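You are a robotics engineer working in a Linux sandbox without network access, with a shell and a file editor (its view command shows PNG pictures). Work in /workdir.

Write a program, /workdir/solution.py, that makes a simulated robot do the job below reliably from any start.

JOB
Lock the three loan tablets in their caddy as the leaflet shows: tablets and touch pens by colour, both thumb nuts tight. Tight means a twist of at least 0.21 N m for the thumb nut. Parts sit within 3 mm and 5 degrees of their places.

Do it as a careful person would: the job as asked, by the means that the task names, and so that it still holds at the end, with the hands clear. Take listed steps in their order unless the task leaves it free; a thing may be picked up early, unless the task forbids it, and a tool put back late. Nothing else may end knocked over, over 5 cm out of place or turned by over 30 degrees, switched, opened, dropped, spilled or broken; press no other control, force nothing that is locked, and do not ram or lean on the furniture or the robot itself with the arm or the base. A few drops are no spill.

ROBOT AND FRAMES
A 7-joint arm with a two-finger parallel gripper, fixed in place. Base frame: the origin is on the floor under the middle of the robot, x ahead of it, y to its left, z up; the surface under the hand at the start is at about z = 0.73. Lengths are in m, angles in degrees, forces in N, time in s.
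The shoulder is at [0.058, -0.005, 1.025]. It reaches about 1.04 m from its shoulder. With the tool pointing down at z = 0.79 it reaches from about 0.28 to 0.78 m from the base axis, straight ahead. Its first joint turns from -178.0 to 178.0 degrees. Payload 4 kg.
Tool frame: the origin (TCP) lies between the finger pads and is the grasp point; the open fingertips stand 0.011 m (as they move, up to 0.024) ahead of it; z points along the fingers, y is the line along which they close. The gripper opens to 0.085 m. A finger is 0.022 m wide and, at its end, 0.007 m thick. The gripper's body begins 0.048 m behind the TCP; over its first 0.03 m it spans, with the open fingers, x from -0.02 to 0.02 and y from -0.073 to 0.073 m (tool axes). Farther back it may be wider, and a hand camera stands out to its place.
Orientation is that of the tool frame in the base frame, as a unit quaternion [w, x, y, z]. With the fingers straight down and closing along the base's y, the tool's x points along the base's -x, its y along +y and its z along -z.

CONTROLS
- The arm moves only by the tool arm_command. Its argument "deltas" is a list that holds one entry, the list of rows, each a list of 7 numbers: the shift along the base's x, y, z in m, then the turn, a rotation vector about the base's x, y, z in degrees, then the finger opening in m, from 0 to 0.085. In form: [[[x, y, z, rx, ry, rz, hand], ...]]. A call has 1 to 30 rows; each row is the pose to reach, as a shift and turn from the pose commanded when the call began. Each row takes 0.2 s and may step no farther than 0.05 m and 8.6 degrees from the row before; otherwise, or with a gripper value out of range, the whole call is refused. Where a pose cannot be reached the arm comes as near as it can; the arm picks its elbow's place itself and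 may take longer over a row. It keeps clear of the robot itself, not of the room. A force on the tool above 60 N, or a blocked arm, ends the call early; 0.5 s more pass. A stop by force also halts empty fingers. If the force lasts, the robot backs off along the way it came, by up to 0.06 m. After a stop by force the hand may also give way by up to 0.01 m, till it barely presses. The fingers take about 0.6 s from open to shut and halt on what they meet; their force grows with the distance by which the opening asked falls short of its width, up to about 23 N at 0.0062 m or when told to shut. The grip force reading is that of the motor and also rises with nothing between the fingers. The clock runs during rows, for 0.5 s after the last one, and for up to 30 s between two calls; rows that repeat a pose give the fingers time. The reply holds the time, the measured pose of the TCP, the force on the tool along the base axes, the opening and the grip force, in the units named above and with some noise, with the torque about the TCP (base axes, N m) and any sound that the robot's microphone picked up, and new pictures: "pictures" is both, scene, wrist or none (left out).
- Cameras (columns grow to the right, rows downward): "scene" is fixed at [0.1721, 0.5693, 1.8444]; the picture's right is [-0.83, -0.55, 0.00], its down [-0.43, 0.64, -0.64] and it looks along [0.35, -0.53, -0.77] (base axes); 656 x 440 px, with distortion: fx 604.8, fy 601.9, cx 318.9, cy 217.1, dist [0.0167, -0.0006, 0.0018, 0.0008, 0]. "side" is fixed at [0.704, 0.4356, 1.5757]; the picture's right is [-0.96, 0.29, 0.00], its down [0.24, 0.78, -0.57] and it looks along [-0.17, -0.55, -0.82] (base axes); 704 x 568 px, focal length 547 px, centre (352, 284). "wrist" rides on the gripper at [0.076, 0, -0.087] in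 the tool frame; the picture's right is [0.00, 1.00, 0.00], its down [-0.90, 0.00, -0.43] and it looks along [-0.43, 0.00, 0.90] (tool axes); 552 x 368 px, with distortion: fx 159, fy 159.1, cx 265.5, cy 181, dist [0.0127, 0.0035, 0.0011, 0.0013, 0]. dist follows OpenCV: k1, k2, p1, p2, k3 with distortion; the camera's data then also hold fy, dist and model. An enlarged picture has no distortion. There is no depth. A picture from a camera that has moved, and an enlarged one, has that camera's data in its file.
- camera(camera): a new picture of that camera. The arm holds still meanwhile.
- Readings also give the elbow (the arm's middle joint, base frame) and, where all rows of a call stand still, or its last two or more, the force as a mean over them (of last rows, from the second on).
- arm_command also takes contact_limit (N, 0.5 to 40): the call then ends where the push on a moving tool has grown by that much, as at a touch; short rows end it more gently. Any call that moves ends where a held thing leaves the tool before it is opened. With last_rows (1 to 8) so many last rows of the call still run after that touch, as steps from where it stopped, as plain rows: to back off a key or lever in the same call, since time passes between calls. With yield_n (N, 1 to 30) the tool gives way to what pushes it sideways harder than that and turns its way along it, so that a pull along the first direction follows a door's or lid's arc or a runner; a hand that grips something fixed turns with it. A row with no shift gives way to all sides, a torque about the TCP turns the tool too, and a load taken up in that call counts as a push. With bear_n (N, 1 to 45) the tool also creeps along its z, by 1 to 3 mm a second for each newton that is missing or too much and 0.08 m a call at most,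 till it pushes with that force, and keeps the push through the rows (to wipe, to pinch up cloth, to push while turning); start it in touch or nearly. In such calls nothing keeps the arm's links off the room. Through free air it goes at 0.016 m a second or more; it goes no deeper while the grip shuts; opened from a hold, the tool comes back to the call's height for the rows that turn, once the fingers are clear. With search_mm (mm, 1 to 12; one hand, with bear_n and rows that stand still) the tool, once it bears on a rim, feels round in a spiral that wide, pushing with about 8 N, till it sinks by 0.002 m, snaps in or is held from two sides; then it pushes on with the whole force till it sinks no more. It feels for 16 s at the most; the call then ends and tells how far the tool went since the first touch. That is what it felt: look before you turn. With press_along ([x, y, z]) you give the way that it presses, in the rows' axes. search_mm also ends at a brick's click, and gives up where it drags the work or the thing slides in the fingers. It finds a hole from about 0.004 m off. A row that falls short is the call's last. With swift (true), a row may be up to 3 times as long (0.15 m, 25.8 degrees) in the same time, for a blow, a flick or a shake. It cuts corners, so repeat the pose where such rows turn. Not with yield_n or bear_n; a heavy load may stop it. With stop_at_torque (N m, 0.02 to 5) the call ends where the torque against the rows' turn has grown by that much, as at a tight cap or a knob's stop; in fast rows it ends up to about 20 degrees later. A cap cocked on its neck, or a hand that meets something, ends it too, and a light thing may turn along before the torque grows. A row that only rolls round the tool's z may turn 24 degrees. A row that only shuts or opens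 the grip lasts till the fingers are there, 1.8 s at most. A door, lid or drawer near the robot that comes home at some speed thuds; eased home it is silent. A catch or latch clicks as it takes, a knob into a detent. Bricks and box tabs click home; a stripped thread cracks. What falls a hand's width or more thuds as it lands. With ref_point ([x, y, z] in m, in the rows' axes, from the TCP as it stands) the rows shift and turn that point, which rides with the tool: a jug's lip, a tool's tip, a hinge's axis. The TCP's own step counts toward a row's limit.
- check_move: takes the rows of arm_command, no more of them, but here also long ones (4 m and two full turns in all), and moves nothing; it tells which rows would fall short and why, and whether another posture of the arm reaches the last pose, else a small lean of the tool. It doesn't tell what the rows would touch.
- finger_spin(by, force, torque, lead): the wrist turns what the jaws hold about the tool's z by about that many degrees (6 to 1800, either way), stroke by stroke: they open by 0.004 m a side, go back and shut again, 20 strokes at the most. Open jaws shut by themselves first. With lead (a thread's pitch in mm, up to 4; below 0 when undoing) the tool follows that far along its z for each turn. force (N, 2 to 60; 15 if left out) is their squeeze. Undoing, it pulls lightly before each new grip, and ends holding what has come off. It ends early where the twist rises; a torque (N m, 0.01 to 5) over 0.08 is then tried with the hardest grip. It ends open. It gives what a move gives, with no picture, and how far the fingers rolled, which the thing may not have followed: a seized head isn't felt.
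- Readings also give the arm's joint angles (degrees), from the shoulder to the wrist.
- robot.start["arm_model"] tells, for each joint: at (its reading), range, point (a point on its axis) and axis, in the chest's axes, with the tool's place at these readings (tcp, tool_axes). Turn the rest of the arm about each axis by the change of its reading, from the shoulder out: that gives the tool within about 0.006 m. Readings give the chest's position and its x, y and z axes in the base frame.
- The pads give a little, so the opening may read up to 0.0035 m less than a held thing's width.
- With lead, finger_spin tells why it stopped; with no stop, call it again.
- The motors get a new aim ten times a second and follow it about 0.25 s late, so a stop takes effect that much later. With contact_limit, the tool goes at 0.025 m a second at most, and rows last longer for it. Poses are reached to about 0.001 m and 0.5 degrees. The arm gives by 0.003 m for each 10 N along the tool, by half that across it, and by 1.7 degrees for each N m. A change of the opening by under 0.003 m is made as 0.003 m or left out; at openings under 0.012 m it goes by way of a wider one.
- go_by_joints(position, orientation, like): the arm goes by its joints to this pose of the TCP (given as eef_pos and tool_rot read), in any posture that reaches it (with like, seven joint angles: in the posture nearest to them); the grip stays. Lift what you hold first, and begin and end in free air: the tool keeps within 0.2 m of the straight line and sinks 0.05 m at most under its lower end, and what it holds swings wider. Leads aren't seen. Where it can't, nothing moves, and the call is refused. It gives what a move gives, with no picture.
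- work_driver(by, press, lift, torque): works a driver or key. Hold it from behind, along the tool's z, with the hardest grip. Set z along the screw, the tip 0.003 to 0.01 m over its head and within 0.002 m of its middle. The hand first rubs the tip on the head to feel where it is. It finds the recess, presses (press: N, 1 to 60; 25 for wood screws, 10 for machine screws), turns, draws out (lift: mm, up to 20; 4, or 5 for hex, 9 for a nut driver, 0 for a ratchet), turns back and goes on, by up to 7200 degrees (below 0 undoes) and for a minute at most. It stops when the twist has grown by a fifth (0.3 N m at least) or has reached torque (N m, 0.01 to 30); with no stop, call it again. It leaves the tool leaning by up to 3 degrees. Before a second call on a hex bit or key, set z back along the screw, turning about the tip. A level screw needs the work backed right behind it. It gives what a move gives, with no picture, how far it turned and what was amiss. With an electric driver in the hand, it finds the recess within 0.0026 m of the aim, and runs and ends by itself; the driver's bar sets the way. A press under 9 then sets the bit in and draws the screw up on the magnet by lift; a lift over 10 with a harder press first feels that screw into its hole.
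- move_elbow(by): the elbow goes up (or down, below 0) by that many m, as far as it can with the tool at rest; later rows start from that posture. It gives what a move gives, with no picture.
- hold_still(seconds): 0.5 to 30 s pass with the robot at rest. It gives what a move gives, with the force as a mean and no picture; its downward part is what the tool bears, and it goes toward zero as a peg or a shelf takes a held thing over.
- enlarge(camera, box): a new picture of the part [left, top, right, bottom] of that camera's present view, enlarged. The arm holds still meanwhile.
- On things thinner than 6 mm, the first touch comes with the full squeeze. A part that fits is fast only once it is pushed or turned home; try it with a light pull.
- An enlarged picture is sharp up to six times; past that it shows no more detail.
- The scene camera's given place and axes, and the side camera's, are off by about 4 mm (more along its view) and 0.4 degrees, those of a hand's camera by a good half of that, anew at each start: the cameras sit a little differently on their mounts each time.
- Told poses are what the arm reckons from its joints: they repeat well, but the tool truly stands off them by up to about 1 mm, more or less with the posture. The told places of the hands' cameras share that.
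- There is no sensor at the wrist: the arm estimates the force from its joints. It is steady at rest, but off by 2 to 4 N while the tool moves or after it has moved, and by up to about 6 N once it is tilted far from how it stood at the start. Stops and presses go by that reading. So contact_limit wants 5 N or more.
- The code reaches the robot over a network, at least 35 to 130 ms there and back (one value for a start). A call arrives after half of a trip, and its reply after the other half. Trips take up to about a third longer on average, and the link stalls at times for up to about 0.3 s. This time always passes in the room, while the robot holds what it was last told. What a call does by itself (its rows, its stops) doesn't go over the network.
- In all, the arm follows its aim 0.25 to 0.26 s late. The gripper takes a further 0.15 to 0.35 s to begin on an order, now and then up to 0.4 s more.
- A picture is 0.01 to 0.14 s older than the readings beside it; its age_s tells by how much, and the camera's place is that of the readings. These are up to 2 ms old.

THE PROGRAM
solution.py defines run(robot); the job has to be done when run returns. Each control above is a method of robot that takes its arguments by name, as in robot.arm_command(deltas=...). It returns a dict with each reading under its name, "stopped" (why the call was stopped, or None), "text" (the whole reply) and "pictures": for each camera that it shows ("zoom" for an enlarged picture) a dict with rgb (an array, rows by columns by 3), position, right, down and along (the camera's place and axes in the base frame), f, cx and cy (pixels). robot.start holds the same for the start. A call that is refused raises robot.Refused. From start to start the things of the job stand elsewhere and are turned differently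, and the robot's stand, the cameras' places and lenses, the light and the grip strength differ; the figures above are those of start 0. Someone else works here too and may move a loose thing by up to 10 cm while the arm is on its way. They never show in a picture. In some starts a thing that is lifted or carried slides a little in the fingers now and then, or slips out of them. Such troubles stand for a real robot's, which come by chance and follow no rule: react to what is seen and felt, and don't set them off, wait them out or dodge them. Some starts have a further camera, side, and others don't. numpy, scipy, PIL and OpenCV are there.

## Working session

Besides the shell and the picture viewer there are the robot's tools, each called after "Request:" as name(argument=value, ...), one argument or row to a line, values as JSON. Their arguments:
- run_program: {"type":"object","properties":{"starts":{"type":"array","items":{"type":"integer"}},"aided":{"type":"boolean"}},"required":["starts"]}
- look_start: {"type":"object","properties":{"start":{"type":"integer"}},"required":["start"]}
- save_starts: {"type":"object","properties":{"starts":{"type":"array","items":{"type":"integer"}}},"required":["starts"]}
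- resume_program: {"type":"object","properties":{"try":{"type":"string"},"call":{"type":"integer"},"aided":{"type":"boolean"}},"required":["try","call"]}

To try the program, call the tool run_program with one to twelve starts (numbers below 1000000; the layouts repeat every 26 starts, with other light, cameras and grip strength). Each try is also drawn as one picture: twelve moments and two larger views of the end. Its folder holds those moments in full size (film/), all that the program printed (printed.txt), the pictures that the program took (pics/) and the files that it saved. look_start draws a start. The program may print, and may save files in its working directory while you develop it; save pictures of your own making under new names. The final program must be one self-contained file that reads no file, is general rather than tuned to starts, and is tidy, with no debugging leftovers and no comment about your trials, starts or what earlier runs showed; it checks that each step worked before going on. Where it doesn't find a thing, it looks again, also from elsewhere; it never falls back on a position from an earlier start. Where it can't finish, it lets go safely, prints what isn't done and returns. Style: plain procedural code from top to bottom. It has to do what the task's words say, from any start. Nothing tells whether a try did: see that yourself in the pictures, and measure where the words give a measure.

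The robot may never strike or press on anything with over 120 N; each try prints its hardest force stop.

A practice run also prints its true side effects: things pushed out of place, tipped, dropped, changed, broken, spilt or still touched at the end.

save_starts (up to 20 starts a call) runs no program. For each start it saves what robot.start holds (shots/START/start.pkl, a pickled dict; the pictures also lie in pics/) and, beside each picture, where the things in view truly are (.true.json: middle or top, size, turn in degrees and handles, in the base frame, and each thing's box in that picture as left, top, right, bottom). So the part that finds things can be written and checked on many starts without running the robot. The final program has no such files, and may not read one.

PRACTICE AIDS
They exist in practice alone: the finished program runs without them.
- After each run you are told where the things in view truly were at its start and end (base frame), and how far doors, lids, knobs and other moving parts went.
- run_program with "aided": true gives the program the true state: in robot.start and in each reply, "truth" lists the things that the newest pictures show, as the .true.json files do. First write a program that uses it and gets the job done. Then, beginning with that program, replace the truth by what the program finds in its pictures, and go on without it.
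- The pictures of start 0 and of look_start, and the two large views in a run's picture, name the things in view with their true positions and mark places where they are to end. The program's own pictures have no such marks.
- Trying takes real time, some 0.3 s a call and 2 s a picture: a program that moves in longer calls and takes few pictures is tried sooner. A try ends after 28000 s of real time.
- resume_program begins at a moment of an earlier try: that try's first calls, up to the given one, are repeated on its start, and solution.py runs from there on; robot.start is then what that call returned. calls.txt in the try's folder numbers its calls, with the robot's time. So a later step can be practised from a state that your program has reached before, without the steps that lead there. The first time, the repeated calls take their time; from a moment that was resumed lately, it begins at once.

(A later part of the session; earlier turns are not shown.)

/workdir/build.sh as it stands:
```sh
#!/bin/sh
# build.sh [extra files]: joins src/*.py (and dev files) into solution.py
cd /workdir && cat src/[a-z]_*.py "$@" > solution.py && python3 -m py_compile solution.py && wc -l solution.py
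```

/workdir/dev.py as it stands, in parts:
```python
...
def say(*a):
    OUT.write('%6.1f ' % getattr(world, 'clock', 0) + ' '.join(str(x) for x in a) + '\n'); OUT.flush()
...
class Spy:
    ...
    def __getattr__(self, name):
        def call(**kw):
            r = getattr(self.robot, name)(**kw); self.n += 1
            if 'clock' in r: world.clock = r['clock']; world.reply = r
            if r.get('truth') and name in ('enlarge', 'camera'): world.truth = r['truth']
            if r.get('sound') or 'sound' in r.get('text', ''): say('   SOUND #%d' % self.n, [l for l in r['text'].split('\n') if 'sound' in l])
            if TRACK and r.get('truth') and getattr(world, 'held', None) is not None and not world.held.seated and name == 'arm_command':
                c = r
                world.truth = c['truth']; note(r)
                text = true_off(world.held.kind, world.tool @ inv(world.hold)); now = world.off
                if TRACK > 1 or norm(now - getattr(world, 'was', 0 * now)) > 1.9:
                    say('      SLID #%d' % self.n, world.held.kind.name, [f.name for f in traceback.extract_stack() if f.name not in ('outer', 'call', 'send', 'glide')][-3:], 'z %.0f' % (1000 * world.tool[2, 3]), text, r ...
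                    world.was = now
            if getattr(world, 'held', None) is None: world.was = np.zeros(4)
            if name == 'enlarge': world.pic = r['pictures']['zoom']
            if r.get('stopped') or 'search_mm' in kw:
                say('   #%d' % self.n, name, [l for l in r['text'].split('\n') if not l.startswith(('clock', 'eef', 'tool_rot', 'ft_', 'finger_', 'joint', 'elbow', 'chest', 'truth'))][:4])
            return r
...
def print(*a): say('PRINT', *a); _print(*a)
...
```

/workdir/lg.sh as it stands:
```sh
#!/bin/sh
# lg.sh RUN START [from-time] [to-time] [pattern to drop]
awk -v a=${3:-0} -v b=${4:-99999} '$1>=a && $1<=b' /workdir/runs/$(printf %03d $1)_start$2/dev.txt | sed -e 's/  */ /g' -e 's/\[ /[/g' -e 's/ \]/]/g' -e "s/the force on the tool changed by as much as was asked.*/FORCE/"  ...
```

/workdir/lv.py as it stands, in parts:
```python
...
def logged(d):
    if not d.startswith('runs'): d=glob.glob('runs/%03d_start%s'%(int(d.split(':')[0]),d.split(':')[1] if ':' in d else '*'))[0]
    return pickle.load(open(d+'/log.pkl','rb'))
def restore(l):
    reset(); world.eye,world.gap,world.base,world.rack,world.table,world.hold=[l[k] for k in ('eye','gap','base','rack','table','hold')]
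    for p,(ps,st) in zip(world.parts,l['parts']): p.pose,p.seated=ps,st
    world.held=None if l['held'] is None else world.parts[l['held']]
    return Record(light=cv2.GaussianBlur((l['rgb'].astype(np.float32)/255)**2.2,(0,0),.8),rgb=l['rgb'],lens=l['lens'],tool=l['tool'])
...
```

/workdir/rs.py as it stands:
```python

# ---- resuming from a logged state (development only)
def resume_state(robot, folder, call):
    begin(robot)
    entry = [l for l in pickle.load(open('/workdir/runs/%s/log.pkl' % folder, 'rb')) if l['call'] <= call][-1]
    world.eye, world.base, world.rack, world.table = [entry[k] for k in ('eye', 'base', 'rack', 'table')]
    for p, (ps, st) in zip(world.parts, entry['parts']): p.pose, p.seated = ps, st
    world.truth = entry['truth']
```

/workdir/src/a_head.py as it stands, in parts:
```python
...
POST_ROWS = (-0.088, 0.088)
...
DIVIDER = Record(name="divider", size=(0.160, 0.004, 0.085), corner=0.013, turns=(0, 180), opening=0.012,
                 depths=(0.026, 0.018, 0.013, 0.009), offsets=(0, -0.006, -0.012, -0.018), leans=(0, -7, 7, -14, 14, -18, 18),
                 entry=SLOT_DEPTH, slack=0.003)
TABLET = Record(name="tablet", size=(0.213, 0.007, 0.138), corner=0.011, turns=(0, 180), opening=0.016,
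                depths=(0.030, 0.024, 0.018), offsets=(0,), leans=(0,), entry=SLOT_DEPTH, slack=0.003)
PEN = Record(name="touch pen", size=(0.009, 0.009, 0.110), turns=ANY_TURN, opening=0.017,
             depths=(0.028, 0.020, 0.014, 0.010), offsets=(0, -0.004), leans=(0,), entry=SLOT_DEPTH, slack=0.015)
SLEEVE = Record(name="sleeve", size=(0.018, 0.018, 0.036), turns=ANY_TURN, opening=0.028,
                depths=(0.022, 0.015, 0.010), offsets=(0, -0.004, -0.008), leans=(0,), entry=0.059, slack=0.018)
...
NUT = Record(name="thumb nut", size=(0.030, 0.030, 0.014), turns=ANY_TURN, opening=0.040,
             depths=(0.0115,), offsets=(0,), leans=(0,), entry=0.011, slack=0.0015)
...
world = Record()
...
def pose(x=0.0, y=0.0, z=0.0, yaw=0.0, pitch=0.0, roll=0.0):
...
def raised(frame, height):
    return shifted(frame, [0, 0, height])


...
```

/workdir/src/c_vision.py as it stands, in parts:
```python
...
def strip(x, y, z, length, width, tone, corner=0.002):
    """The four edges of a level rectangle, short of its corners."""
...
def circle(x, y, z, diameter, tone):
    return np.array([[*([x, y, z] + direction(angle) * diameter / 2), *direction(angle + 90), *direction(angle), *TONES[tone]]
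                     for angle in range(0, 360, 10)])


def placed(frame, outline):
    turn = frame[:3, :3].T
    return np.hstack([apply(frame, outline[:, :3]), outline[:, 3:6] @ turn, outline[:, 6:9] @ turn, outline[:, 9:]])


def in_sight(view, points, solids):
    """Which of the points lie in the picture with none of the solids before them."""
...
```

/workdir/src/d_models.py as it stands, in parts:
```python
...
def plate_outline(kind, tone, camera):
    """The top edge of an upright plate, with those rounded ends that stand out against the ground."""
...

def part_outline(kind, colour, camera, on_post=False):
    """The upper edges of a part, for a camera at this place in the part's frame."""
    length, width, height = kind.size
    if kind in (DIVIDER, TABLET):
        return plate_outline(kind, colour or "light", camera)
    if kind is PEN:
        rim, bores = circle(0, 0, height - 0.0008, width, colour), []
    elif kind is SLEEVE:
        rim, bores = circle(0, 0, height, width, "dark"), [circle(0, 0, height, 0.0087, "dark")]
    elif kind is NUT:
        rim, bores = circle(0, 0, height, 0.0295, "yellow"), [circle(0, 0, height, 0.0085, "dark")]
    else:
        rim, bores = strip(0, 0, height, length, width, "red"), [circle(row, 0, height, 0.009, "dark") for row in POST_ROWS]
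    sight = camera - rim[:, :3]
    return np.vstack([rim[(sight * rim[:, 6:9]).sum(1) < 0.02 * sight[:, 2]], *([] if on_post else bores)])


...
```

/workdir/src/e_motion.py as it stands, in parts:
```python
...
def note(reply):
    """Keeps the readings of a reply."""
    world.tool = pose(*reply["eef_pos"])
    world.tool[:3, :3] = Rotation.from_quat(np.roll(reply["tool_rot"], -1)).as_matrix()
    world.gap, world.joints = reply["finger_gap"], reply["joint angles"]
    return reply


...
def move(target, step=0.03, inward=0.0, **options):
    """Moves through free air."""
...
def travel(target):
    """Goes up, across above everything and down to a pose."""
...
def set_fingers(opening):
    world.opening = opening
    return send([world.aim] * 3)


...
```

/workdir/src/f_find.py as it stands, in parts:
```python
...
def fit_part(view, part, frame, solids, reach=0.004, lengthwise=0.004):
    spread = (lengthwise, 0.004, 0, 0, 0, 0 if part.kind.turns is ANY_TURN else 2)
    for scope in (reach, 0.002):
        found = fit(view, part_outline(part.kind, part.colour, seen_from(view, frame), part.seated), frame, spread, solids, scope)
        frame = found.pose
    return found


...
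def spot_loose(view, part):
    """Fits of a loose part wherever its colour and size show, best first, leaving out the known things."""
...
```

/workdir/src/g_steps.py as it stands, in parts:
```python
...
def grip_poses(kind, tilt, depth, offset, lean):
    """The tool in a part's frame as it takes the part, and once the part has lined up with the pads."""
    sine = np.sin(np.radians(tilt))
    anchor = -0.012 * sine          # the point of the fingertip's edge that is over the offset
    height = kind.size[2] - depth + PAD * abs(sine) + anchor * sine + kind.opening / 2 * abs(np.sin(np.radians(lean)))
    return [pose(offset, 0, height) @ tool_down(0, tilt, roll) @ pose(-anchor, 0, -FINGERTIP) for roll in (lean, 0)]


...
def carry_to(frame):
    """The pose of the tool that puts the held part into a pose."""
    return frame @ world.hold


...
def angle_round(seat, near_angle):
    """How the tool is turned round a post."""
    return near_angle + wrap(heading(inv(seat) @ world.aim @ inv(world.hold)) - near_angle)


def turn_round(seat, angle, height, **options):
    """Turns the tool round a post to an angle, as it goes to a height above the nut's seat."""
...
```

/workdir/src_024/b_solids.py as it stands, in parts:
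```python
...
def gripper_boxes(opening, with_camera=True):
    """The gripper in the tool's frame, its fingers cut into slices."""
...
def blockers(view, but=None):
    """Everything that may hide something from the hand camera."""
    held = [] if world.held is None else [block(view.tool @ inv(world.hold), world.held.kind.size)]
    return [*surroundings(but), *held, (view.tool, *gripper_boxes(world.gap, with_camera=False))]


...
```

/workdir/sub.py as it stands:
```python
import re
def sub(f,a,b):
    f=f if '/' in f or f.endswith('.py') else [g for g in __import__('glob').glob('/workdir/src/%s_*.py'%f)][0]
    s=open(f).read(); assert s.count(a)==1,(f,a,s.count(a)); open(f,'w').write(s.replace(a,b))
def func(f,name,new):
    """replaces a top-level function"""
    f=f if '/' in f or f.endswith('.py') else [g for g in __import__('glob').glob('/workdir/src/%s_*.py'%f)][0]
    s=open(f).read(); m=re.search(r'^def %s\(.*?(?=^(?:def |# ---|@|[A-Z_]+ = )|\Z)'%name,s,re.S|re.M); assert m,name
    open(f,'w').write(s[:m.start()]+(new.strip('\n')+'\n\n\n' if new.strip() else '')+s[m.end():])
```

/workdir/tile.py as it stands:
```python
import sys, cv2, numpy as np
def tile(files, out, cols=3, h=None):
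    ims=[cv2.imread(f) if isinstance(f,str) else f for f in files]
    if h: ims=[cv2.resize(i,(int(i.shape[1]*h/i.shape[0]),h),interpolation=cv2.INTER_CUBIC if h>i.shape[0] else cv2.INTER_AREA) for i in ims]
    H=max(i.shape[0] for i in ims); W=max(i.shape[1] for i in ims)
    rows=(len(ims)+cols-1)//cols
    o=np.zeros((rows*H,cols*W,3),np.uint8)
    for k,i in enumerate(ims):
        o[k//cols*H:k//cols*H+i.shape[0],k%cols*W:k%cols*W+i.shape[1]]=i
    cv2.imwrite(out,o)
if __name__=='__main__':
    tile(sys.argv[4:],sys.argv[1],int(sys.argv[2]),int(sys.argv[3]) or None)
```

```bash
cd /workdir; sh lg.sh 27 0 | cut -d' ' -f2-
```

```text
{'name': 'thumb nut', 'centre': [0.641, -0.238, 0.895], 'size': [0.03, 0.03, 0.014], 'yaw': 127.0, 'tilt': 0, 'foot_top_z': [0.888, 0.902]}
open Tz 0.03 tool [0.26, 0.23, -0.03] F [-1.3, -0.7, 0.0] gap 0.0404 tool -0.1 nut 127.0
shut Tz 0.00 tool [0.02, 0.24, -0.0] F [-1.5, -0.8, 0.4] gap 0.0296 tool -0.1 nut 127.0
undo Tz -0.19 tool [0.24, 0.25, 0.19] F [-0.5, 0.1, -0.1] gap 0.0300 tool 3.9 nut 127.0
undo Tz -0.22 tool [0.22, 0.24, 0.22] F [-1.4, -0.2, -0.3] gap 0.0300 tool 7.8 nut 127.0
undo Tz -0.15 tool [0.36, 0.4, 0.15] F [-1.0, -0.9, 0.1] gap 0.0300 tool 12.0 nut 127.0
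undo Tz -0.04 tool [-0.08, 0.18, 0.04] F [-1.4, -0.4, 0.0] gap 0.0296 tool 16.1 nut 128.0
undo Tz -0.08 tool [-0.21, 0.44, 0.08] F [-1.7, 0.4, -1.1] gap 0.0292 tool 19.9 nut 128.0
undo Tz -0.05 tool [0.08, 0.25, 0.05] F [-2.6, 0.2, 0.2] gap 0.0288 tool 23.8 nut 128.0
undo Tz 0.02 tool [0.09, 0.21, -0.02] F [-2.1, -0.3, 3.5] gap 0.0292 tool 27.9 nut 130.0
undo Tz -0.12 tool [0.18, 0.34, 0.12] F [0.0, -0.6, 0.7] gap 0.0292 tool 32.1 nut 135.0
undo Tz -0.25 tool [0.06, 0.26, 0.25] F [0.1, -1.0, 0.7] gap 0.0292 tool 36.0 nut 138.0
undo Tz -0.15 tool [-0.12, 0.26, 0.15] F [-0.6, -1.1, 1.8] gap 0.0292 tool 40.0 nut 142.0
undo Tz -0.06 tool [-0.27, 0.27, 0.06] F [-3.3, 1.7, 2.5] gap 0.0292 tool 44.2 nut 147.0
open Tz -0.02 tool [-0.17, 0.25, 0.02] F [-1.4, 0.1, -0.9] gap 0.0404 tool 44.3 nut 147.0
shut Tz -0.04 tool [-0.12, 0.23, 0.04] F [-0.5, -0.1, -1.0] gap 0.0292 tool 44.4 nut 147.0
do Tz 0.04 tool [-0.27, 0.32, -0.04] F [-3.8, 1.8, 0.5] gap 0.0292 tool 41.1 nut 144.0
do Tz -0.05 tool [-0.2, 0.18, 0.05] F [-4.5, 2.8, 1.7] gap 0.0292 tool 37.9 nut 141.0
do Tz 0.04 tool [-0.28, 0.27, -0.04] F [-4.7, 3.2, 1.2] gap 0.0292 tool 35.1 nut 139.0
do Tz 0.06 tool [-0.23, 0.42, -0.06] F [-3.8, 3.5, -0.6] gap 0.0288 tool 32.1 nut 137.0
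do Tz 0.02 tool [-0.09, 0.26, -0.02] F [-3.8, 3.8, -0.4] gap 0.0292 tool 29.1 nut 135.0
do Tz 0.04 tool [0.07, 0.19, -0.04] F [-4.3, 3.6, -0.5] gap 0.0292 tool 26.1 nut 133.0
do Tz 0.01 tool [-0.05, 0.14, -0.01] F [-6.1, 3.9, -0.1] gap 0.0292 tool 23.2 nut 131.0
do Tz 0.10 tool [0.04, 0.13, -0.1] F [-3.1, 3.9, -0.7] gap 0.0296 tool 19.9 nut 131.0
do Tz 0.02 tool [0.09, 0.27, -0.02] F [-2.3, 3.1, -1.1] gap 0.0296 tool 16.9 nut 130.0
do Tz 0.08 tool [0.04, 0.17, -0.08] F [-3.3, 3.8, -1.5] gap 0.0300 tool 13.9 nut 130.0
do Tz 0.08 tool [0.15, 0.32, -0.08] F [-3.3, 3.2, -1.8] gap 0.0300 tool 10.9 nut 130.0
do Tz -0.04 tool [0.08, 0.22, 0.04] F [-2.4, 3.1, -1.9] gap 0.0300 tool 8.0 nut 130.0
do Tz -0.01 tool [0.15, 0.07, 0.01] F [-1.2, 3.1, -2.6] gap 0.0296 tool 4.9 nut 130.0
do Tz -0.10 tool [0.12, 0.01, 0.1] F [-1.8, 3.0, -2.5] gap 0.0296 tool 2.0 nut 130.0
do Tz -0.20 tool [-0.13, 0.08, 0.2] F [-0.7, 4.1, -5.4] gap 0.0292 tool -1.0 nut 130.0
do Tz -0.08 tool [-0.08, 0.05, 0.08] F [0.0, 2.1, -6.2] gap 0.0288 tool -4.1 nut 130.0
do Tz 0.03 tool [0.1, 0.04, -0.03] F [-0.1, 1.2, -3.2] gap 0.0292 tool -6.8 nut 129.0
do Tz 0.17 tool [-0.19, 0.11, -0.17] F [-0.2, 1.6, -6.2] gap 0.0296 tool -10.1 nut 129.0
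do Tz 0.18 tool [-0.09, 0.06, -0.18] F [-0.7, 0.9, -6.7] gap 0.0296 tool -12.8 nut 129.0
do Tz 0.07 tool [0.24, 0.04, -0.07] F [0.4, -2.4, -3.5] gap 0.0296 tool -16.0 nut 128.0
do Tz 0.09 tool [0.04, -0.0, -0.09] F [-0.4, 0.8, -4.1] gap 0.0300 tool -18.9 nut 128.0
do Tz -0.01 tool [0.2, 0.08, 0.01] F [0.0, -2.5, -3.1] gap 0.0300 tool -22.2 nut 128.0
do Tz 0.00 tool [-0.08, 0.2, -0.0] F [-0.4, -2.5, -1.9] gap 0.0300 tool -25.2 nut 128.0
do Tz 0.03 tool [0.01, 0.06, -0.03] F [-0.7, -2.6, -1.2] gap 0.0296 tool -28.0 nut 128.0
do Tz 0.00 tool [0.1, 0.13, -0.0] F [-1.9, -2.8, -1.2] gap 0.0296 tool -31.2 nut 128.0
do Tz -0.14 tool [0.27, 0.14, 0.14] F [-2.9, -2.7, 1.1] gap 0.0292 tool -34.0 nut 128.0
do Tz 0.06 tool [0.21, 0.26, -0.06] F [-2.7, -3.3, 0.2] gap 0.0288 tool -37.0 nut 128.0
do Tz 0.03 tool [0.07, 0.24, -0.03] F [-2.5, -3.5, 0.8] gap 0.0292 tool -39.7 nut 128.0
do Tz 0.16 tool [0.06, 0.24, -0.16] F [-2.4, -3.0, 0.8] gap 0.0296 tool -43.0 nut 127.0
do Tz 0.11 tool [-0.16, 0.11, -0.11] F [-2.7, -3.9, 1.7] gap 0.0296 tool -45.9 nut 127.0
do Tz 0.08 tool [-0.14, 0.22, -0.08] F [-1.2, -3.8, 0.5] gap 0.0300 tool -49.1 nut 127.0
open Tz -0.09 tool [0.06, 0.09, 0.09] F [0.0, 1.3, -1.7] gap 0.0400 tool -49.1 nut 127.0
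{'name': 'thumb nut', 'centre': [0.641, -0.238, 0.895], 'size': [0.03, 0.03, 0.014], 'yaw': 127.0, 'tilt': 0, 'foot_top_z': [0.888, 0.902]}
open Tz -0.10 tool [-0.06, 0.33, 0.08] F [-1.7, 0.9, -0.7] gap 0.0400 tool -0.0 nut 127.0
shut Tz -0.17 tool [-0.12, 0.39, 0.13] F [-1.1, -1.5, -0.9] gap 0.0296 tool -0.1 nut 127.0
undo Tz -0.23 tool [-0.29, 0.33, 0.13] F [-4.3, -0.3, -1.1] gap 0.0300 tool 4.0 nut 127.0
undo Tz -0.32 tool [-0.14, -0.03, 0.29] F [-1.1, -1.8, -1.1] gap 0.0300 tool 8.0 nut 128.0
undo Tz -0.19 tool [-0.26, -0.05, 0.09] F [-0.9, -1.3, -1.1] gap 0.0300 tool 11.9 nut 128.0
undo Tz -0.11 tool [-0.47, -0.13, -0.09] F [-0.2, -0.5, -0.7] gap 0.0296 tool 16.0 nut 128.0
undo Tz -0.13 tool [-0.3, -0.04, 0.01] F [0.0, -1.2, -0.9] gap 0.0292 tool 20.1 nut 128.0
undo Tz -0.31 tool [-0.14, 0.01, 0.28] F [0.4, -1.9, -1.3] gap 0.0288 tool 23.9 nut 128.0
undo Tz -0.41 tool [-0.19, 0.09, 0.36] F [-0.2, -2.2, -0.6] gap 0.0292 tool 27.8 nut 129.0
undo Tz -0.06 tool [0.02, 0.13, 0.07] F [1.1, 1.5, 0.3] gap 0.0296 tool 32.2 nut 129.0
undo Tz -0.02 tool [-0.08, -0.01, -0.01] F [0.6, 2.5, 0.5] gap 0.0300 tool 36.1 nut 129.0
undo Tz -0.15 tool [-0.15, -0.05, 0.1] F [-4.2, 0.7, -0.3] gap 0.0300 tool 40.0 nut 130.0
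undo Tz -0.31 tool [-0.42, 0.1, 0.15] F [0.4, 2.6, 0.5] gap 0.0300 tool 44.1 nut 130.0
open Tz -0.28 tool [-0.37, 0.13, 0.14] F [-1.4, 1.2, -0.3] gap 0.0400 tool 44.2 nut 130.0
shut Tz -0.24 tool [-0.22, 0.14, 0.17] F [-0.8, 1.1, -0.5] gap 0.0300 tool 44.3 nut 130.0
do Tz -0.10 tool [-0.03, 0.02, 0.09] F [-3.3, 3.4, -0.2] gap 0.0300 tool 41.1 nut 130.0
do Tz -0.16 tool [-0.21, -0.01, 0.08] F [-0.8, 1.9, -0.3] gap 0.0300 tool 38.1 nut 129.0
do Tz -0.14 tool [-0.21, -0.03, 0.06] F [-1.1, 4.1, -0.4] gap 0.0300 tool 35.1 nut 129.0
do Tz -0.16 tool [-0.27, -0.04, 0.06] F [-3.3, 4.1, -0.5] gap 0.0296 tool 32.1 nut 129.0
do Tz -0.18 tool [-0.13, 0.15, 0.14] F [-3.9, 3.7, -1.8] gap 0.0292 tool 29.0 nut 129.0
do Tz 0.02 tool [-0.05, -0.05, -0.04] F [-4.2, 3.5, -2.0] gap 0.0292 tool 25.9 nut 129.0
do Tz 0.01 tool [-0.06, 0.35, -0.04] F [-3.2, 2.8, -3.5] gap 0.0292 tool 23.2 nut 129.0
do Tz 0.12 tool [-0.08, 0.14, -0.17] F [-3.7, 2.8, -1.8] gap 0.0292 tool 20.0 nut 129.0
do Tz 0.13 tool [-0.1, 0.31, -0.19] F [-3.1, 3.5, -2.7] gap 0.0296 tool 17.0 nut 128.0
do Tz 0.11 tool [0.1, 0.25, -0.07] F [-2.3, 3.3, -2.4] gap 0.0296 tool 14.0 nut 128.0
do Tz 0.03 tool [-0.06, 0.33, -0.06] F [-0.4, 2.8, -2.1] gap 0.0300 tool 10.9 nut 128.0
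do Tz 0.07 tool [0.05, 0.22, -0.06] F [-2.9, 4.0, -1.6] gap 0.0300 tool 7.9 nut 128.0
do Tz 0.07 tool [0.02, 0.36, -0.07] F [-2.6, 3.9, -1.7] gap 0.0300 tool 5.0 nut 128.0
do Tz -0.09 tool [0.09, 0.35, 0.14] F [-2.9, 3.4, -1.2] gap 0.0296 tool 1.9 nut 128.0
do Tz -0.03 tool [0.13, 0.17, 0.09] F [-1.2, 0.4, -0.8] gap 0.0296 tool -1.1 nut 128.0
do Tz -0.22 tool [0.13, 0.28, 0.3] F [-0.3, 0.3, 0.9] gap 0.0292 tool -4.1 nut 128.0
do Tz 0.10 tool [0.27, 0.2, 0.01] F [-1.6, -0.4, 2.1] gap 0.0288 tool -6.8 nut 128.0
do Tz 0.19 tool [0.21, 0.29, -0.11] F [0.4, -2.0, 0.1] gap 0.0292 tool -9.9 nut 127.0
do Tz 0.07 tool [-0.1, 0.36, -0.12] F [0.8, -1.0, 1.1] gap 0.0296 tool -12.9 nut 127.0
do Tz 0.21 tool [-0.02, 0.32, -0.24] F [-0.6, -1.7, 1.3] gap 0.0296 tool -16.1 nut 127.0
do Tz 0.03 tool [0.15, 0.19, 0.03] F [-1.8, -1.4, 1.5] gap 0.0300 tool -19.1 nut 127.0
do Tz -0.02 tool [-0.15, 0.13, -0.04] F [0.1, -1.6, 0.7] gap 0.0300 tool -21.9 nut 127.0
do Tz -0.09 tool [0.06, 0.12, 0.12] F [0.1, -2.5, 0.3] gap 0.0300 tool -25.0 nut 127.0
do Tz -0.15 tool [-0.06, 0.05, 0.14] F [0.5, -2.9, -0.7] gap 0.0296 tool -28.0 nut 127.0
do Tz 0.00 tool [0.23, 0.14, 0.1] F [-2.1, -3.3, -0.9] gap 0.0296 tool -31.2 nut 127.0
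do Tz -0.09 tool [0.25, 0.08, 0.21] F [-1.7, -3.7, -1.0] gap 0.0292 tool -34.0 nut 127.0
do Tz 0.11 tool [0.09, 0.1, -0.08] F [-1.8, -4.3, -2.1] gap 0.0292 tool -37.0 nut 127.0
do Tz 0.07 tool [0.06, 0.07, -0.05] F [-3.8, -3.9, -0.9] gap 0.0292 tool -39.8 nut 126.0
do Tz 0.09 tool [0.0, 0.3, -0.1] F [-4.1, -2.9, -1.7] gap 0.0296 tool -43.0 nut 126.0
do Tz 0.03 tool [0.07, 0.17, -0.0] F [-5.5, -3.7, -1.9] gap 0.0296 tool -46.1 nut 126.0
do Tz -0.03 tool [0.15, 0.12, 0.1] F [-4.2, -4.7, -2.7] gap 0.0300 tool -49.0 nut 126.0
open Tz -0.03 tool [0.14, 0.09, 0.09] F [-0.9, -0.5, -2.2] gap 0.0400 tool -49.1 nut 126.0
END
```

```bash
cd /workdir; cat > x.py <<'EOF'
def _run(robot):
    resume_state(robot, '025_start0', 830)
    part = world.parts[-1]; seat = world.base @ part.seat
    def nut():
        return min([t for t in world.reply['truth'] if t['name'] == 'thumb nut'], key=lambda t: norm(t['centre'] - seat[:3, 3]))['yaw']
    def show(tag, r=None):
        say(tag, 'Tz', world.reply['ft_torque'][2], 'F', world.reply['finger_force'], 'gap', world.gap, 'tool %.1f nut %s' % (angle_round(seat, 0), nut()), r)
    taking, hold = grip_poses(NUT, 0, 0.0115, 0, 0)
    world.grip = Record(seat=0, start=0, hold=hold, taking=taking); world.hold = hold; world.opening = NUT.opening
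    travel(carry_to(raised(seat, 0.03))); move(carry_to(seat), 0.004)
    def stroke(tag, a, b, shut, **k):
        set_fingers(NUT.opening); turn_round(seat, a, 0)
        if shut: set_fingers(0.0)
        r = turn_round(seat, b, 0, **k); show(tag, r and r[:60])
    for t in (0.1, 0.15, 0.2, 0.3):
        stroke('open %.2f' % t, 45, -45, False, stop_at_torque=t)
    for t in (0.25, 0.3, 0.35, 0.4, 0.45, 0.5, 0.6):
        stroke('shut %.2f' % t, 45, -45, True, stop_at_torque=t)
    for t in (0.3, 0.45, 0.7):
        set_fingers(NUT.opening); turn_round(seat, 0, 0)
        r = note(robot.finger_spin(by=120, force=15, torque=t, lead=1.25)); world.aim = world.tool
        show('spin %.2f' % t, [l for l in r['text'].split('\n') if not l.startswith(('clock', 'eef', 'tool_rot', 'ft_', 'finger_', 'joint', 'elbow', 'chest', 'truth'))])
    stroke('undo', -45, 45, True)
    stroke('undo', -45, 45, True)
    for k in range(5): stroke('do', 45, -45, True)
    stroke('undo', -45, 45, True)
    for t in (0.25, 0.3, 0.45):
        set_fingers(NUT.opening); turn_round(seat, 0, 0)
        r = note(robot.finger_spin(by=200, force=15, torque=t, lead=1.25)); world.aim = world.tool
        show('spin %.2f' % t, [l for l in r['text'].split('\n') if not l.startswith(('clock', 'eef', 'tool_rot', 'ft_', 'finger_', 'joint', 'elbow', 'chest', 'truth'))])
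    set_fingers(NUT.opening); move(raised(world.aim, 0.04))
EOF
sh build.sh dev.py rs.py x.py
```

```text
1470 solution.py
```

Request:
resume_program(
  try="025_start0",
  call=830,
  aided=true,
)

```text
start 0: the program ran to its end; ended at 2427 s after 95 calls; force stops 0; side effects: none; picture: runs/028_start0/film.png
truly, at the start (base frame, m): caddy base middle [0.627, -0.327, 0.815], turned -90.0 degrees; loan tablet middle [0.605, -0.017, 0.803], turned -90.0 degrees; loan tablet middle [0.605, 0.015, 0.803], turned -90.0 degrees; loan tablet middle [0.605, 0.048, 0.803], turned -90.0 degrees; divider middle [0.605, 0.08, 0.776], turned -90.0 degrees; divider middle [0.605, 0.107, 0.776], turned -90.0 degrees; divider middle [0.605, 0.134, 0.776], turned -90.0 degrees; divider middle [0.605, 0.161, 0.776], turned -90.0 degrees; touch pen middle [0.63, 0.22, 0.789], turned -90.0 degrees; touch pen middle [0.67, 0.22, 0.789], turned -90.0 degrees; touch pen middle [0.71, 0.22, 0.789], turned -90.0 degrees; lock bar middle [0.652, -0.162, 0.736], turned 9.0 degrees; spacer sleeve middle [0.744, 0.222, 0.748], turned 137.0 degrees; spacer sleeve middle [0.739, 0.18, 0.748], turned -32.0 degrees; thumb nut middle [0.429, -0.193, 0.737], turned 105.0 degrees; thumb nut middle [0.445, -0.104, 0.737], turned -85.0 degrees
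truly, at the end (base frame, m): caddy base middle [0.627, -0.326, 0.815], turned -90.0 degrees; loan tablet middle [0.64, -0.326, 0.805], turned -90.0 degrees; loan tablet middle [0.642, -0.366, 0.805], turned -90.0 degrees; loan tablet middle [0.641, -0.286, 0.805], turned -90.0 degrees; divider middle [0.641, -0.306, 0.778], turned -90.0 degrees; divider middle [0.641, -0.266, 0.778], turned -90.0 degrees; touch pen middle [0.513, -0.366, 0.791], turned -103.0 degrees; touch pen middle [0.514, -0.285, 0.791], turned -119.0 degrees; touch pen middle [0.514, -0.325, 0.791], turned -105.0 degrees; lock bar middle [0.642, -0.326, 0.882], turned -90.0 degrees; spacer sleeve middle [0.642, -0.238, 0.858], turned -58.0 degrees; spacer sleeve middle [0.641, -0.414, 0.858], turned -94.0 degrees; thumb nut middle [0.642, -0.238, 0.895], turned 121.0 degrees; thumb nut middle [0.641, -0.414, 0.895], turned -147.0 degrees; leaflet middle [0.879, -0.15, 0.943], turned -90.0 degrees; model seat middle [0.699, -0.52, 0.779], turned -90.0 degrees
```

```bash
cd /workdir; grep -v "   #" runs/028_start0/dev.txt | cut -c1-420
```

```text
2093.6 open 0.10 Tz -0.05 F 0.1 gap 0.0404 tool -44.9 nut 127.0 None
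2104.8 open 0.15 Tz 0.03 F 0.0 gap 0.0404 tool -45.1 nut 127.0 None
2117.1 open 0.20 Tz -0.07 F 0.0 gap 0.0404 tool -44.9 nut 127.0 None
2129.8 open 0.30 Tz -0.07 F 0.2 gap 0.0404 tool -44.9 nut 127.0 None
2141.2 shut 0.25 Tz -0.09 F 22.6 gap 0.0292 tool 18.4 nut 126.0 stopped in row 10: the torque grew by the amount asked; the 
2149.8 shut 0.30 Tz -0.21 F 23.3 gap 0.0292 tool 20.4 nut 126.0 stopped in row 8: the torque grew by the amount asked; the c
2160.9 shut 0.35 Tz -0.21 F 22.5 gap 0.0292 tool -41.0 nut 126.0 stopped in row 20: the torque grew by the amount asked; the 
2175.4 shut 0.40 Tz 0.17 F 22.6 gap 0.0296 tool -44.8 nut 125.0 None
2190.9 shut 0.45 Tz 0.19 F 22.9 gap 0.0296 tool -44.9 nut 124.0 None
2206.6 shut 0.50 Tz 0.19 F 22.5 gap 0.0292 tool -44.9 nut 124.0 None
2222.1 shut 0.60 Tz 0.25 F 22.3 gap 0.0292 tool -44.8 nut 123.0 None
2239.1 spin 0.30 Tz -0.03 F 0.2 gap 0.0456 tool -15.1 nut 123.0 ['mean force: [-1.1, 0.72, -1.48]', 'fingers rolled: 11.0', 'strokes: 2', 'stopped: the twist at the wrist rose to the torque asked for']
2251.8 spin 0.45 Tz -0.07 F 0.1 gap 0.0452 tool -119.8 nut 123.0 ['mean force: [0.73, 0.86, -1.18]', 'fingers rolled: 120.0', 'strokes: 2']
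2268.2 spin 0.70 Tz -0.06 F 0.1 gap 0.0452 tool -120.2 nut 122.0 ['mean force: [-0.64, 0.83, -2.08]', 'fingers rolled: 120.0', 'strokes: 2']
2280.5 undo Tz -0.1 F 22.4 gap 0.0292 tool 45.0 nut 123.0 None
2293.8 undo Tz 0.05 F 23.6 gap 0.0292 tool 45.0 nut 124.0 None
2303.3 do Tz 0.34 F 22.7 gap 0.0292 tool -44.9 nut 123.0 None
2316.4 do Tz 0.22 F 22.8 gap 0.0292 tool -44.7 nut 123.0 None
2329.5 do Tz 0.2 F 22.6 gap 0.0292 tool -44.8 nut 122.0 None
2342.4 do Tz 0.14 F 23.0 gap 0.0292 tool -44.7 nut 122.0 None
2355.5 do Tz 0.22 F 22.8 gap 0.0292 tool -44.8 nut 121.0 None
2364.6 undo Tz -0.02 F 23.2 gap 0.0292 tool 44.9 nut 122.0 None
2381.8 spin 0.25 Tz 0.0 F 0.1 gap 0.0456 tool -13.3 nut 122.0 ['mean force: [-1.35, 1.1, -1.06]', 'fingers rolled: 2.0', 'strokes: 2', 'stopped: the twist at the wrist rose to the torque asked for']
2408.3 spin 0.30 Tz -0.03 F 0.0 gap 0.0456 tool -74.6 nut 121.0 ['mean force: [-1.67, 1.07, -1.36]', 'fingers rolled: 67.0', 'strokes: 4', 'stopped: the twist at the wrist rose to the torque asked for']
2424.5 spin 0.45 Tz -0.12 F 0.1 gap 0.0448 tool 160.0 nut 121.0 ['mean force: [-2.0, 0.68, -0.8]', 'fingers rolled: 200.0', 'strokes: 2']
2427.5 END
```

```bash
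cd /workdir
grep -rh -i "thud" runs/*/dev.txt | head -3 | cut -c1-400; export OMP_NUM_THREADS=1 OPENBLAS_NUM_THREADS=1; cat off.py | head -40; python3 lv.py 25:0/0,62,74+25:5/58,71,74 3 440 nofit
```

```text
 196.6    #83 arm_command ['ft_force: [0.8, 0.5, -1.3]', 'heard: thud', 'stopped in row 6: the held thing left the tool; the commanded pose is now the measured one']
import pickle,glob,sys,time
exec(''.join(open(f).read() for f in sorted(glob.glob('/workdir/src/[a-z]_*.py'))))
from tile import tile
np.set_printoptions(precision=2,suppress=True,linewidth=200)
def dif(a,b):
    d=inv(b)@a; return np.r_[d[:3,3]*1000,np.degrees(np.arctan2(d[1,0],d[0,0]))]
def truth_frames(T):
    g=lambda n:[t for t in T if t['name']==n]
    b=g('caddy base')[0]; tb=pose(*b['centre'][:2],.756,b['yaw']+90)@pose(.014)
    tabs=g('loan tablet'); tr=pose(*np.mean([t['centre'] for t in tabs],0)[:2],.73,(tabs[0]['yaw']+180)%180-90)
    return g,tb,tr
def reset():
    world.eye=CAMERA_MOUNT.copy(); world.table=TABLE; world.rack=world.base=world.held=world.hold=None; world.parts=list_parts(); world.gap=world.opening=WIDE
def load(d):
    L=pickle.load(open(d+'/log.pkl','rb')); T=L[0]['truth']; reset()
    w=L[0]['pics']['wrist']; world.camera_bias=(told_camera(w)@inv(CAMERA_MOUNT))[:3,3]-L[0]['r']['eef_pos']
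    V={}
    for l in L[1:]:
        v=as_view(l['pic']); v.rgb=l['pic']['rgb']; V.setdefault(l['tag'],[]).append(v)
    return (V,*truth_frames(T))
def draw(v,outline,frame,solids=(),k=2,col=(0,255,0),im=None):
    if im is None: im=cv2.resize(v.rgb[:,:,::-1],None,fx=k,fy=k,interpolation=cv2.INTER_CUBIC)
    P=apply(frame,outline[:,:3]); s=in_sight(v,P,solids)
    for q,o in zip(project(v,P),s):
        if abs(q).max()<3000: cv2.circle(im,(int((k*q[0]+(k-1)/2)*8),int((k*q[1]+(k-1)/2)*8)),7,col if o else (0,0,255),-1,cv2.LINE_AA,3)
    return im
```

View /workdir/pics/t.png

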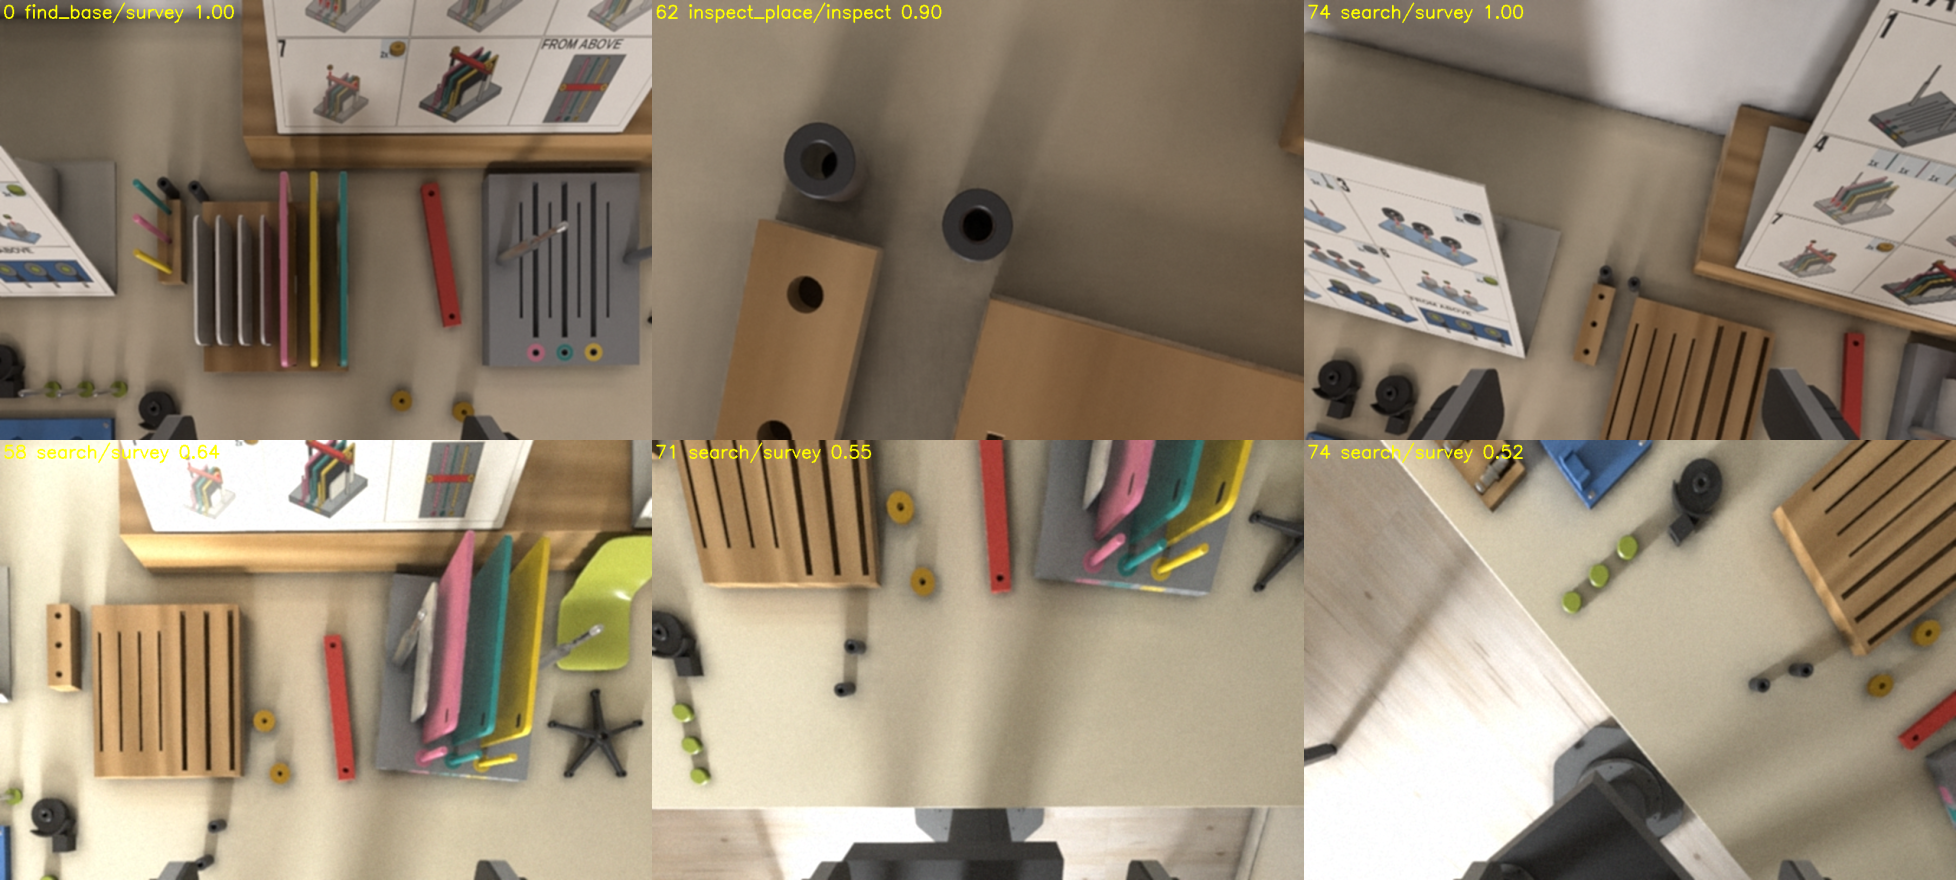

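```bash
cd /workdir; export OMP_NUM_THREADS=1 OPENBLAS_NUM_THREADS=1; python3 - <<'EOF'
from sub import *
func('d', 'part_outline', '''
def sleeve_flanks(camera):
    """The sides and the near half of the foot of a sleeve that is seen from aside."""
    width, _, height = SLEEVE.size
    foot = circle(0, 0, 0, width, "dark")
    facing = ((camera - foot[:, :3]) * foot[:, 6:9]).sum(1) > 0
    flanks = foot[facing != np.roll(facing, 1)]
    flanks[:, 3:6] = 0, 0, 1
    count = int(np.ceil(norm(camera[:2]) / (camera[2] - height) * height / 0.0015))
    return [foot[facing], *(placed(pose(z=level), flanks) for level in np.linspace(0, height, min(count, 16) + 2)[1:-1])]


def part_outline(kind, colour, camera, on_post=False):
    """The edges of a part that stand out, for a camera at this place in the part's frame."""
    length, width, height = kind.size
    if kind in (DIVIDER, TABLET):
        return plate_outline(kind, colour or "light", camera)
    if kind is PEN:
        rim, more = circle(0, 0, height - 0.0008, width, colour), []
    elif kind is SLEEVE:
        rim, more = circle(0, 0, height, width, "dark"), [circle(0, 0, height, 0.0087, "dark")[::2], *sleeve_flanks(camera)]
    elif kind is NUT:
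        rim, more = circle(0, 0, height, 0.0295, "yellow"), [circle(0, 0, height, 0.0085, "dark")]
    else:
        rim, more = strip(0, 0, height, length, width, "red"), [circle(row, 0, height, 0.009, "dark") for row in POST_ROWS]
    sight = camera - rim[:, :3]
    return np.vstack([rim[(sight * rim[:, 6:9]).sum(1) < 0.02 * sight[:, 2]], *([] if on_post else more)])
''')
sub('dev.py', "if r.get('sound') or 'sound' in r.get('text', ''): say('   SOUND #%d' % self.n, [l for l in r['text'].split('\\n') if 'sound' in l])", "if 'heard' in r.get('text', ''): say('   SOUND #%d' % self.n, [l for l in r['text'].split('\\n') if 'heard' in l])")
EOF
cat > ts.py <<'EOF'
from lv import *
kindname=sys.argv[1]
for d in sys.argv[2:]:
    L=logged(d); T=L[0]['truth']
    al={}
    for l in L:
        for t in l['truth'] or []:
            if kindname in t['name'] and t['centre'][2]<.76: al[(round(t['centre'][0],2),round(t['centre'][1],2))]=t['centre']
    rack=L[-1]['rack']
    print(d,list(al.values()))
    for n,l in enumerate(L):
        if not ('survey' in l['tag'] or 'inspect_place' in l['tag'] or 'grasp' in l['tag']): continue
        v=restore(l); world.rack=rack; world.base=L[-1]['base']; world.eye=L[-1]['eye']
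        part=[p for p in world.parts if kindname in p.kind.name][0]
        if 'survey' not in l['tag']:
            if not l['fits'] or abs(l['fits'][0][1][:,2].max()-part.kind.size[2])>.0005: continue
            f=fit_part(v,part,l['fits'][0][2],blockers(v,part) if 0 else [(v.tool,*gripper_boxes(world.gap,False))])
            e=min([np.array(c[:2])-f.pose[:2,3] for c in al.values()],key=norm)
            print('  ',n,l['tag'],'%.2f (was %.2f)'%(f.share,l['fits'][0][0]),e*1000); continue
        for p in world.parts[10:]: p.pose=None; p.seated=False
        t0=time.time(); F=spot_loose(v,part)
        tr=[round(f.share,2) for f in F if min(norm(np.array(c[:2])-f.pose[:2,3]) for c in al.values())<.008]
        fa=[(round(f.share,2),(f.pose[:2,3]*1000).astype(int).tolist()) for f in F if min(norm(np.array(c[:2])-f.pose[:2,3]) for c in al.values())>=.008][:2]
        vis=sum(in_sight(v,np.array(list(al.values())),[(v.tool,*gripper_boxes(.085,False))]))
        print('  ',n,'vis',vis,'true',[float(x) for x in tr],'false',[(float(a),b) for a,b in fa],'%.1fs'%(time.time()-t0))
EOF
python3 ts.py sleeve 25:0 25:3 25:5
```

```text
25:0 [[0.744, 0.222, 0.748], [0.739, 0.18, 0.748]]
   0 vis 2 true [0.75] false [(0.34, [395, -243]), (0.3, [620, 193])] 0.9s
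   62 inspect_place/inspect 0.93 (was 0.90) [-0.39  0.4 ]
   63 vis 2 true [0.73] false [(0.4, [394, 250]), (0.36, [422, -192])] 1.3s
   64 inspect_place/inspect 0.06 (was 0.07) [135.16 -73.39]
   65 vis 2 true [0.8] false [(0.4, [484, 477]), (0.39, [410, 229])] 1.7s
   66 vis 0 true [] false [(0.44, [723, -631]), (0.36, [549, -569])] 1.1s
   67 inspect_place/inspect 0.36 (was 0.53) [192.12 708.8 ]
   68 vis 0 true [] false [(0.33, [186, -108]), (0.27, [418, 245])] 1.3s
   69 vis 0 true [] false [(0.41, [-206, 745]), (0.4, [-85, 389])] 2.3s
   70 vis 0 true [] false [(0.56, [-231, -605]), (0.48, [388, -257])] 1.8s
   71 vis 0 true [] false [(0.36, [-103, 422]), (0.35, [474, 442])] 2.3s
   72 inspect_place/inspect 0.41 (was 0.59) [ 273.2  -181.06]
   73 vis 0 true [] false [(0.61, [-73, -496]), (0.3, [188, -142])] 1.1s
   74 vis 2 true [0.73, 0.55] false [(0.47, [427, 515]), (0.41, [485, 467])] 1.8s
   75 inspect_place/inspect 0.69 (was 0.71) [-0.61 -0.01]
   79 inspect_place/inspect 0.98 (was 0.96) [-0.48 -0.1 ]
   80 install/grasp 0.84 (was 0.86) [-0.53  0.3 ]
   84 inspect_place/inspect 0.81 (was 0.75) [-0.52  0.13]
   85 install/grasp 1.00 (was 1.00) [ 0.42 -0.09]
25:3 [[0.441, 0.296, 0.748], [0.745, 0.31, 0.748]]
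   0 vis 2 true [0.86] false [(1.0, [729, -439]), (0.5, [391, -240])] 2.1s
   59 inspect_place/inspect 0.39 (was 0.38) [-79.02 611.09]
   60 inspect_place/inspect 0.87 (was 0.81) [-0.57  0.87]
   61 inspect_place/inspect 0.19 (was 0.36) [-44.22 590.3 ]
   62 vis 2 true [0.69] false [(0.39, [394, 423]), (0.38, [470, 31])] 2.4s
   63 inspect_place/inspect 0.44 (was 0.54) [ -30.81 -305.43]
   64 vis 2 true [0.85, 0.83] false [(0.68, [729, -438]), (0.44, [419, 447])] 2.1s
   65 inspect_place/inspect 0.76 (was 0.69) [-0.47  0.6 ]
   68 vis 2 true [0.68] false [(0.36, [289, 666]), (0.36, [394, 423])] 2.4s
   69 vis 2 true [0.86, 0.83] false [(1.0, [729, -439]), (0.44, [420, 445])] 1.9s
   70 vis 1 true [0.8] false [(0.36, [-194, 587]), (0.35, [-101, 390])] 1.8s
   71 vis 0 true [] false [(0.51, [721, -438]), (0.43, [491, -298])] 1.6s
   72 vis 1 true [0.84] false [(0.51, [153, -248]), (0.48, [141, 283])] 1.5s
   74 inspect_place/inspect 0.83 (was 0.78) [-0.34  0.99]
   75 install/grasp 0.98 (was 0.93) [-0.25  0.63]
   79 inspect_place/inspect 0.89 (was 0.75) [-0.16  0.58]
   80 install/grasp 1.00 (was 0.82) [-0.51  0.45]
25:5 [[0.419, 0.176, 0.748], [0.469, 0.157, 0.748]]
   0 vis 2 true [0.78, 0.72] false [(0.31, [446, 349]), (0.31, [411, 192])] 1.2s
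   58 vis 2 true [0.79, 0.67] false [(0.38, [411, 191]), (0.35, [604, -412])] 2.0s
   59 inspect_place/inspect 0.89 (was 0.76) [-0.25  0.16]
   60 inspect_place/inspect 0.20 (was 0.50) [  13.13 -299.16]
   61 inspect_place/inspect 0.45 (was 0.53) [-135.92  531.95]
   62 vis 2 true [0.74, 0.73] false [(0.31, [411, 194]), (0.3, [446, 350])] 1.9s
   63 inspect_place/inspect 0.18 (was 0.36) [-67.43 496.88]
   64 vis 2 true [0.72, 0.67] false [(0.43, [498, 385]), (0.4, [508, 573])] 2.8s
   65 inspect_place/inspect 0.31 (was 0.50) [ -16.2  -505.98]
   66 vis 0 true [] false [(0.49, [772, -484]), (0.37, [757, -580])] 2.2s
   67 inspect_place/inspect 0.44 (was 0.54) [-255.02  648.14]
   68 inspect_place/inspect 0.23 (was 0.48) [-186.03  815.35]
   69 inspect_place/inspect 0.33 (was 0.55) [-252.72  824.8 ]
   70 vis 0 true [] false [(0.73, [106, 338]), (0.66, [-176, 565])] 2.7s
   71 vis 2 true [0.75, 0.72] false [(0.4, [464, 387]), (0.37, [604, 111])] 1.6s
   72 inspect_place/inspect 0.33 (was 0.39) [-143.7    41.83]
   73 vis 0 true [] false [(0.62, [-257, -541]), (0.47, [-226, -533])] 2.1s
   74 vis 2 true [0.81, 0.65] false [(0.41, [193, 272]), (0.38, [236, 204])] 1.5s
   75 inspect_place/inspect 0.24 (was 0.41) [220.05  29.24]
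   76 vis 0 true [] false [(0.38, [518, 572]), (0.38, [562, 331])] 1.0s
   77 vis 2 true [0.83, 0.78] false [(0.44, [-129, -461]), (0.43, [534, -344])] 2.9s
   78 inspect_place/inspect 0.27 (was 0.40) [192.14 413.63]
   79 inspect_place/inspect 0.93 (was 0.90) [0.35 0.23]
   83 inspect_place/inspect 0.85 (was 0.79) [-0.35  0.26]
   84 install/grasp 0.96 (was 0.93) [-0.14  0.25]
   88 inspect_place/inspect 1.00 (was 0.93) [0.46 0.37]
   89 install/grasp 1.00 (was 0.96) [0.33 0.32]
```

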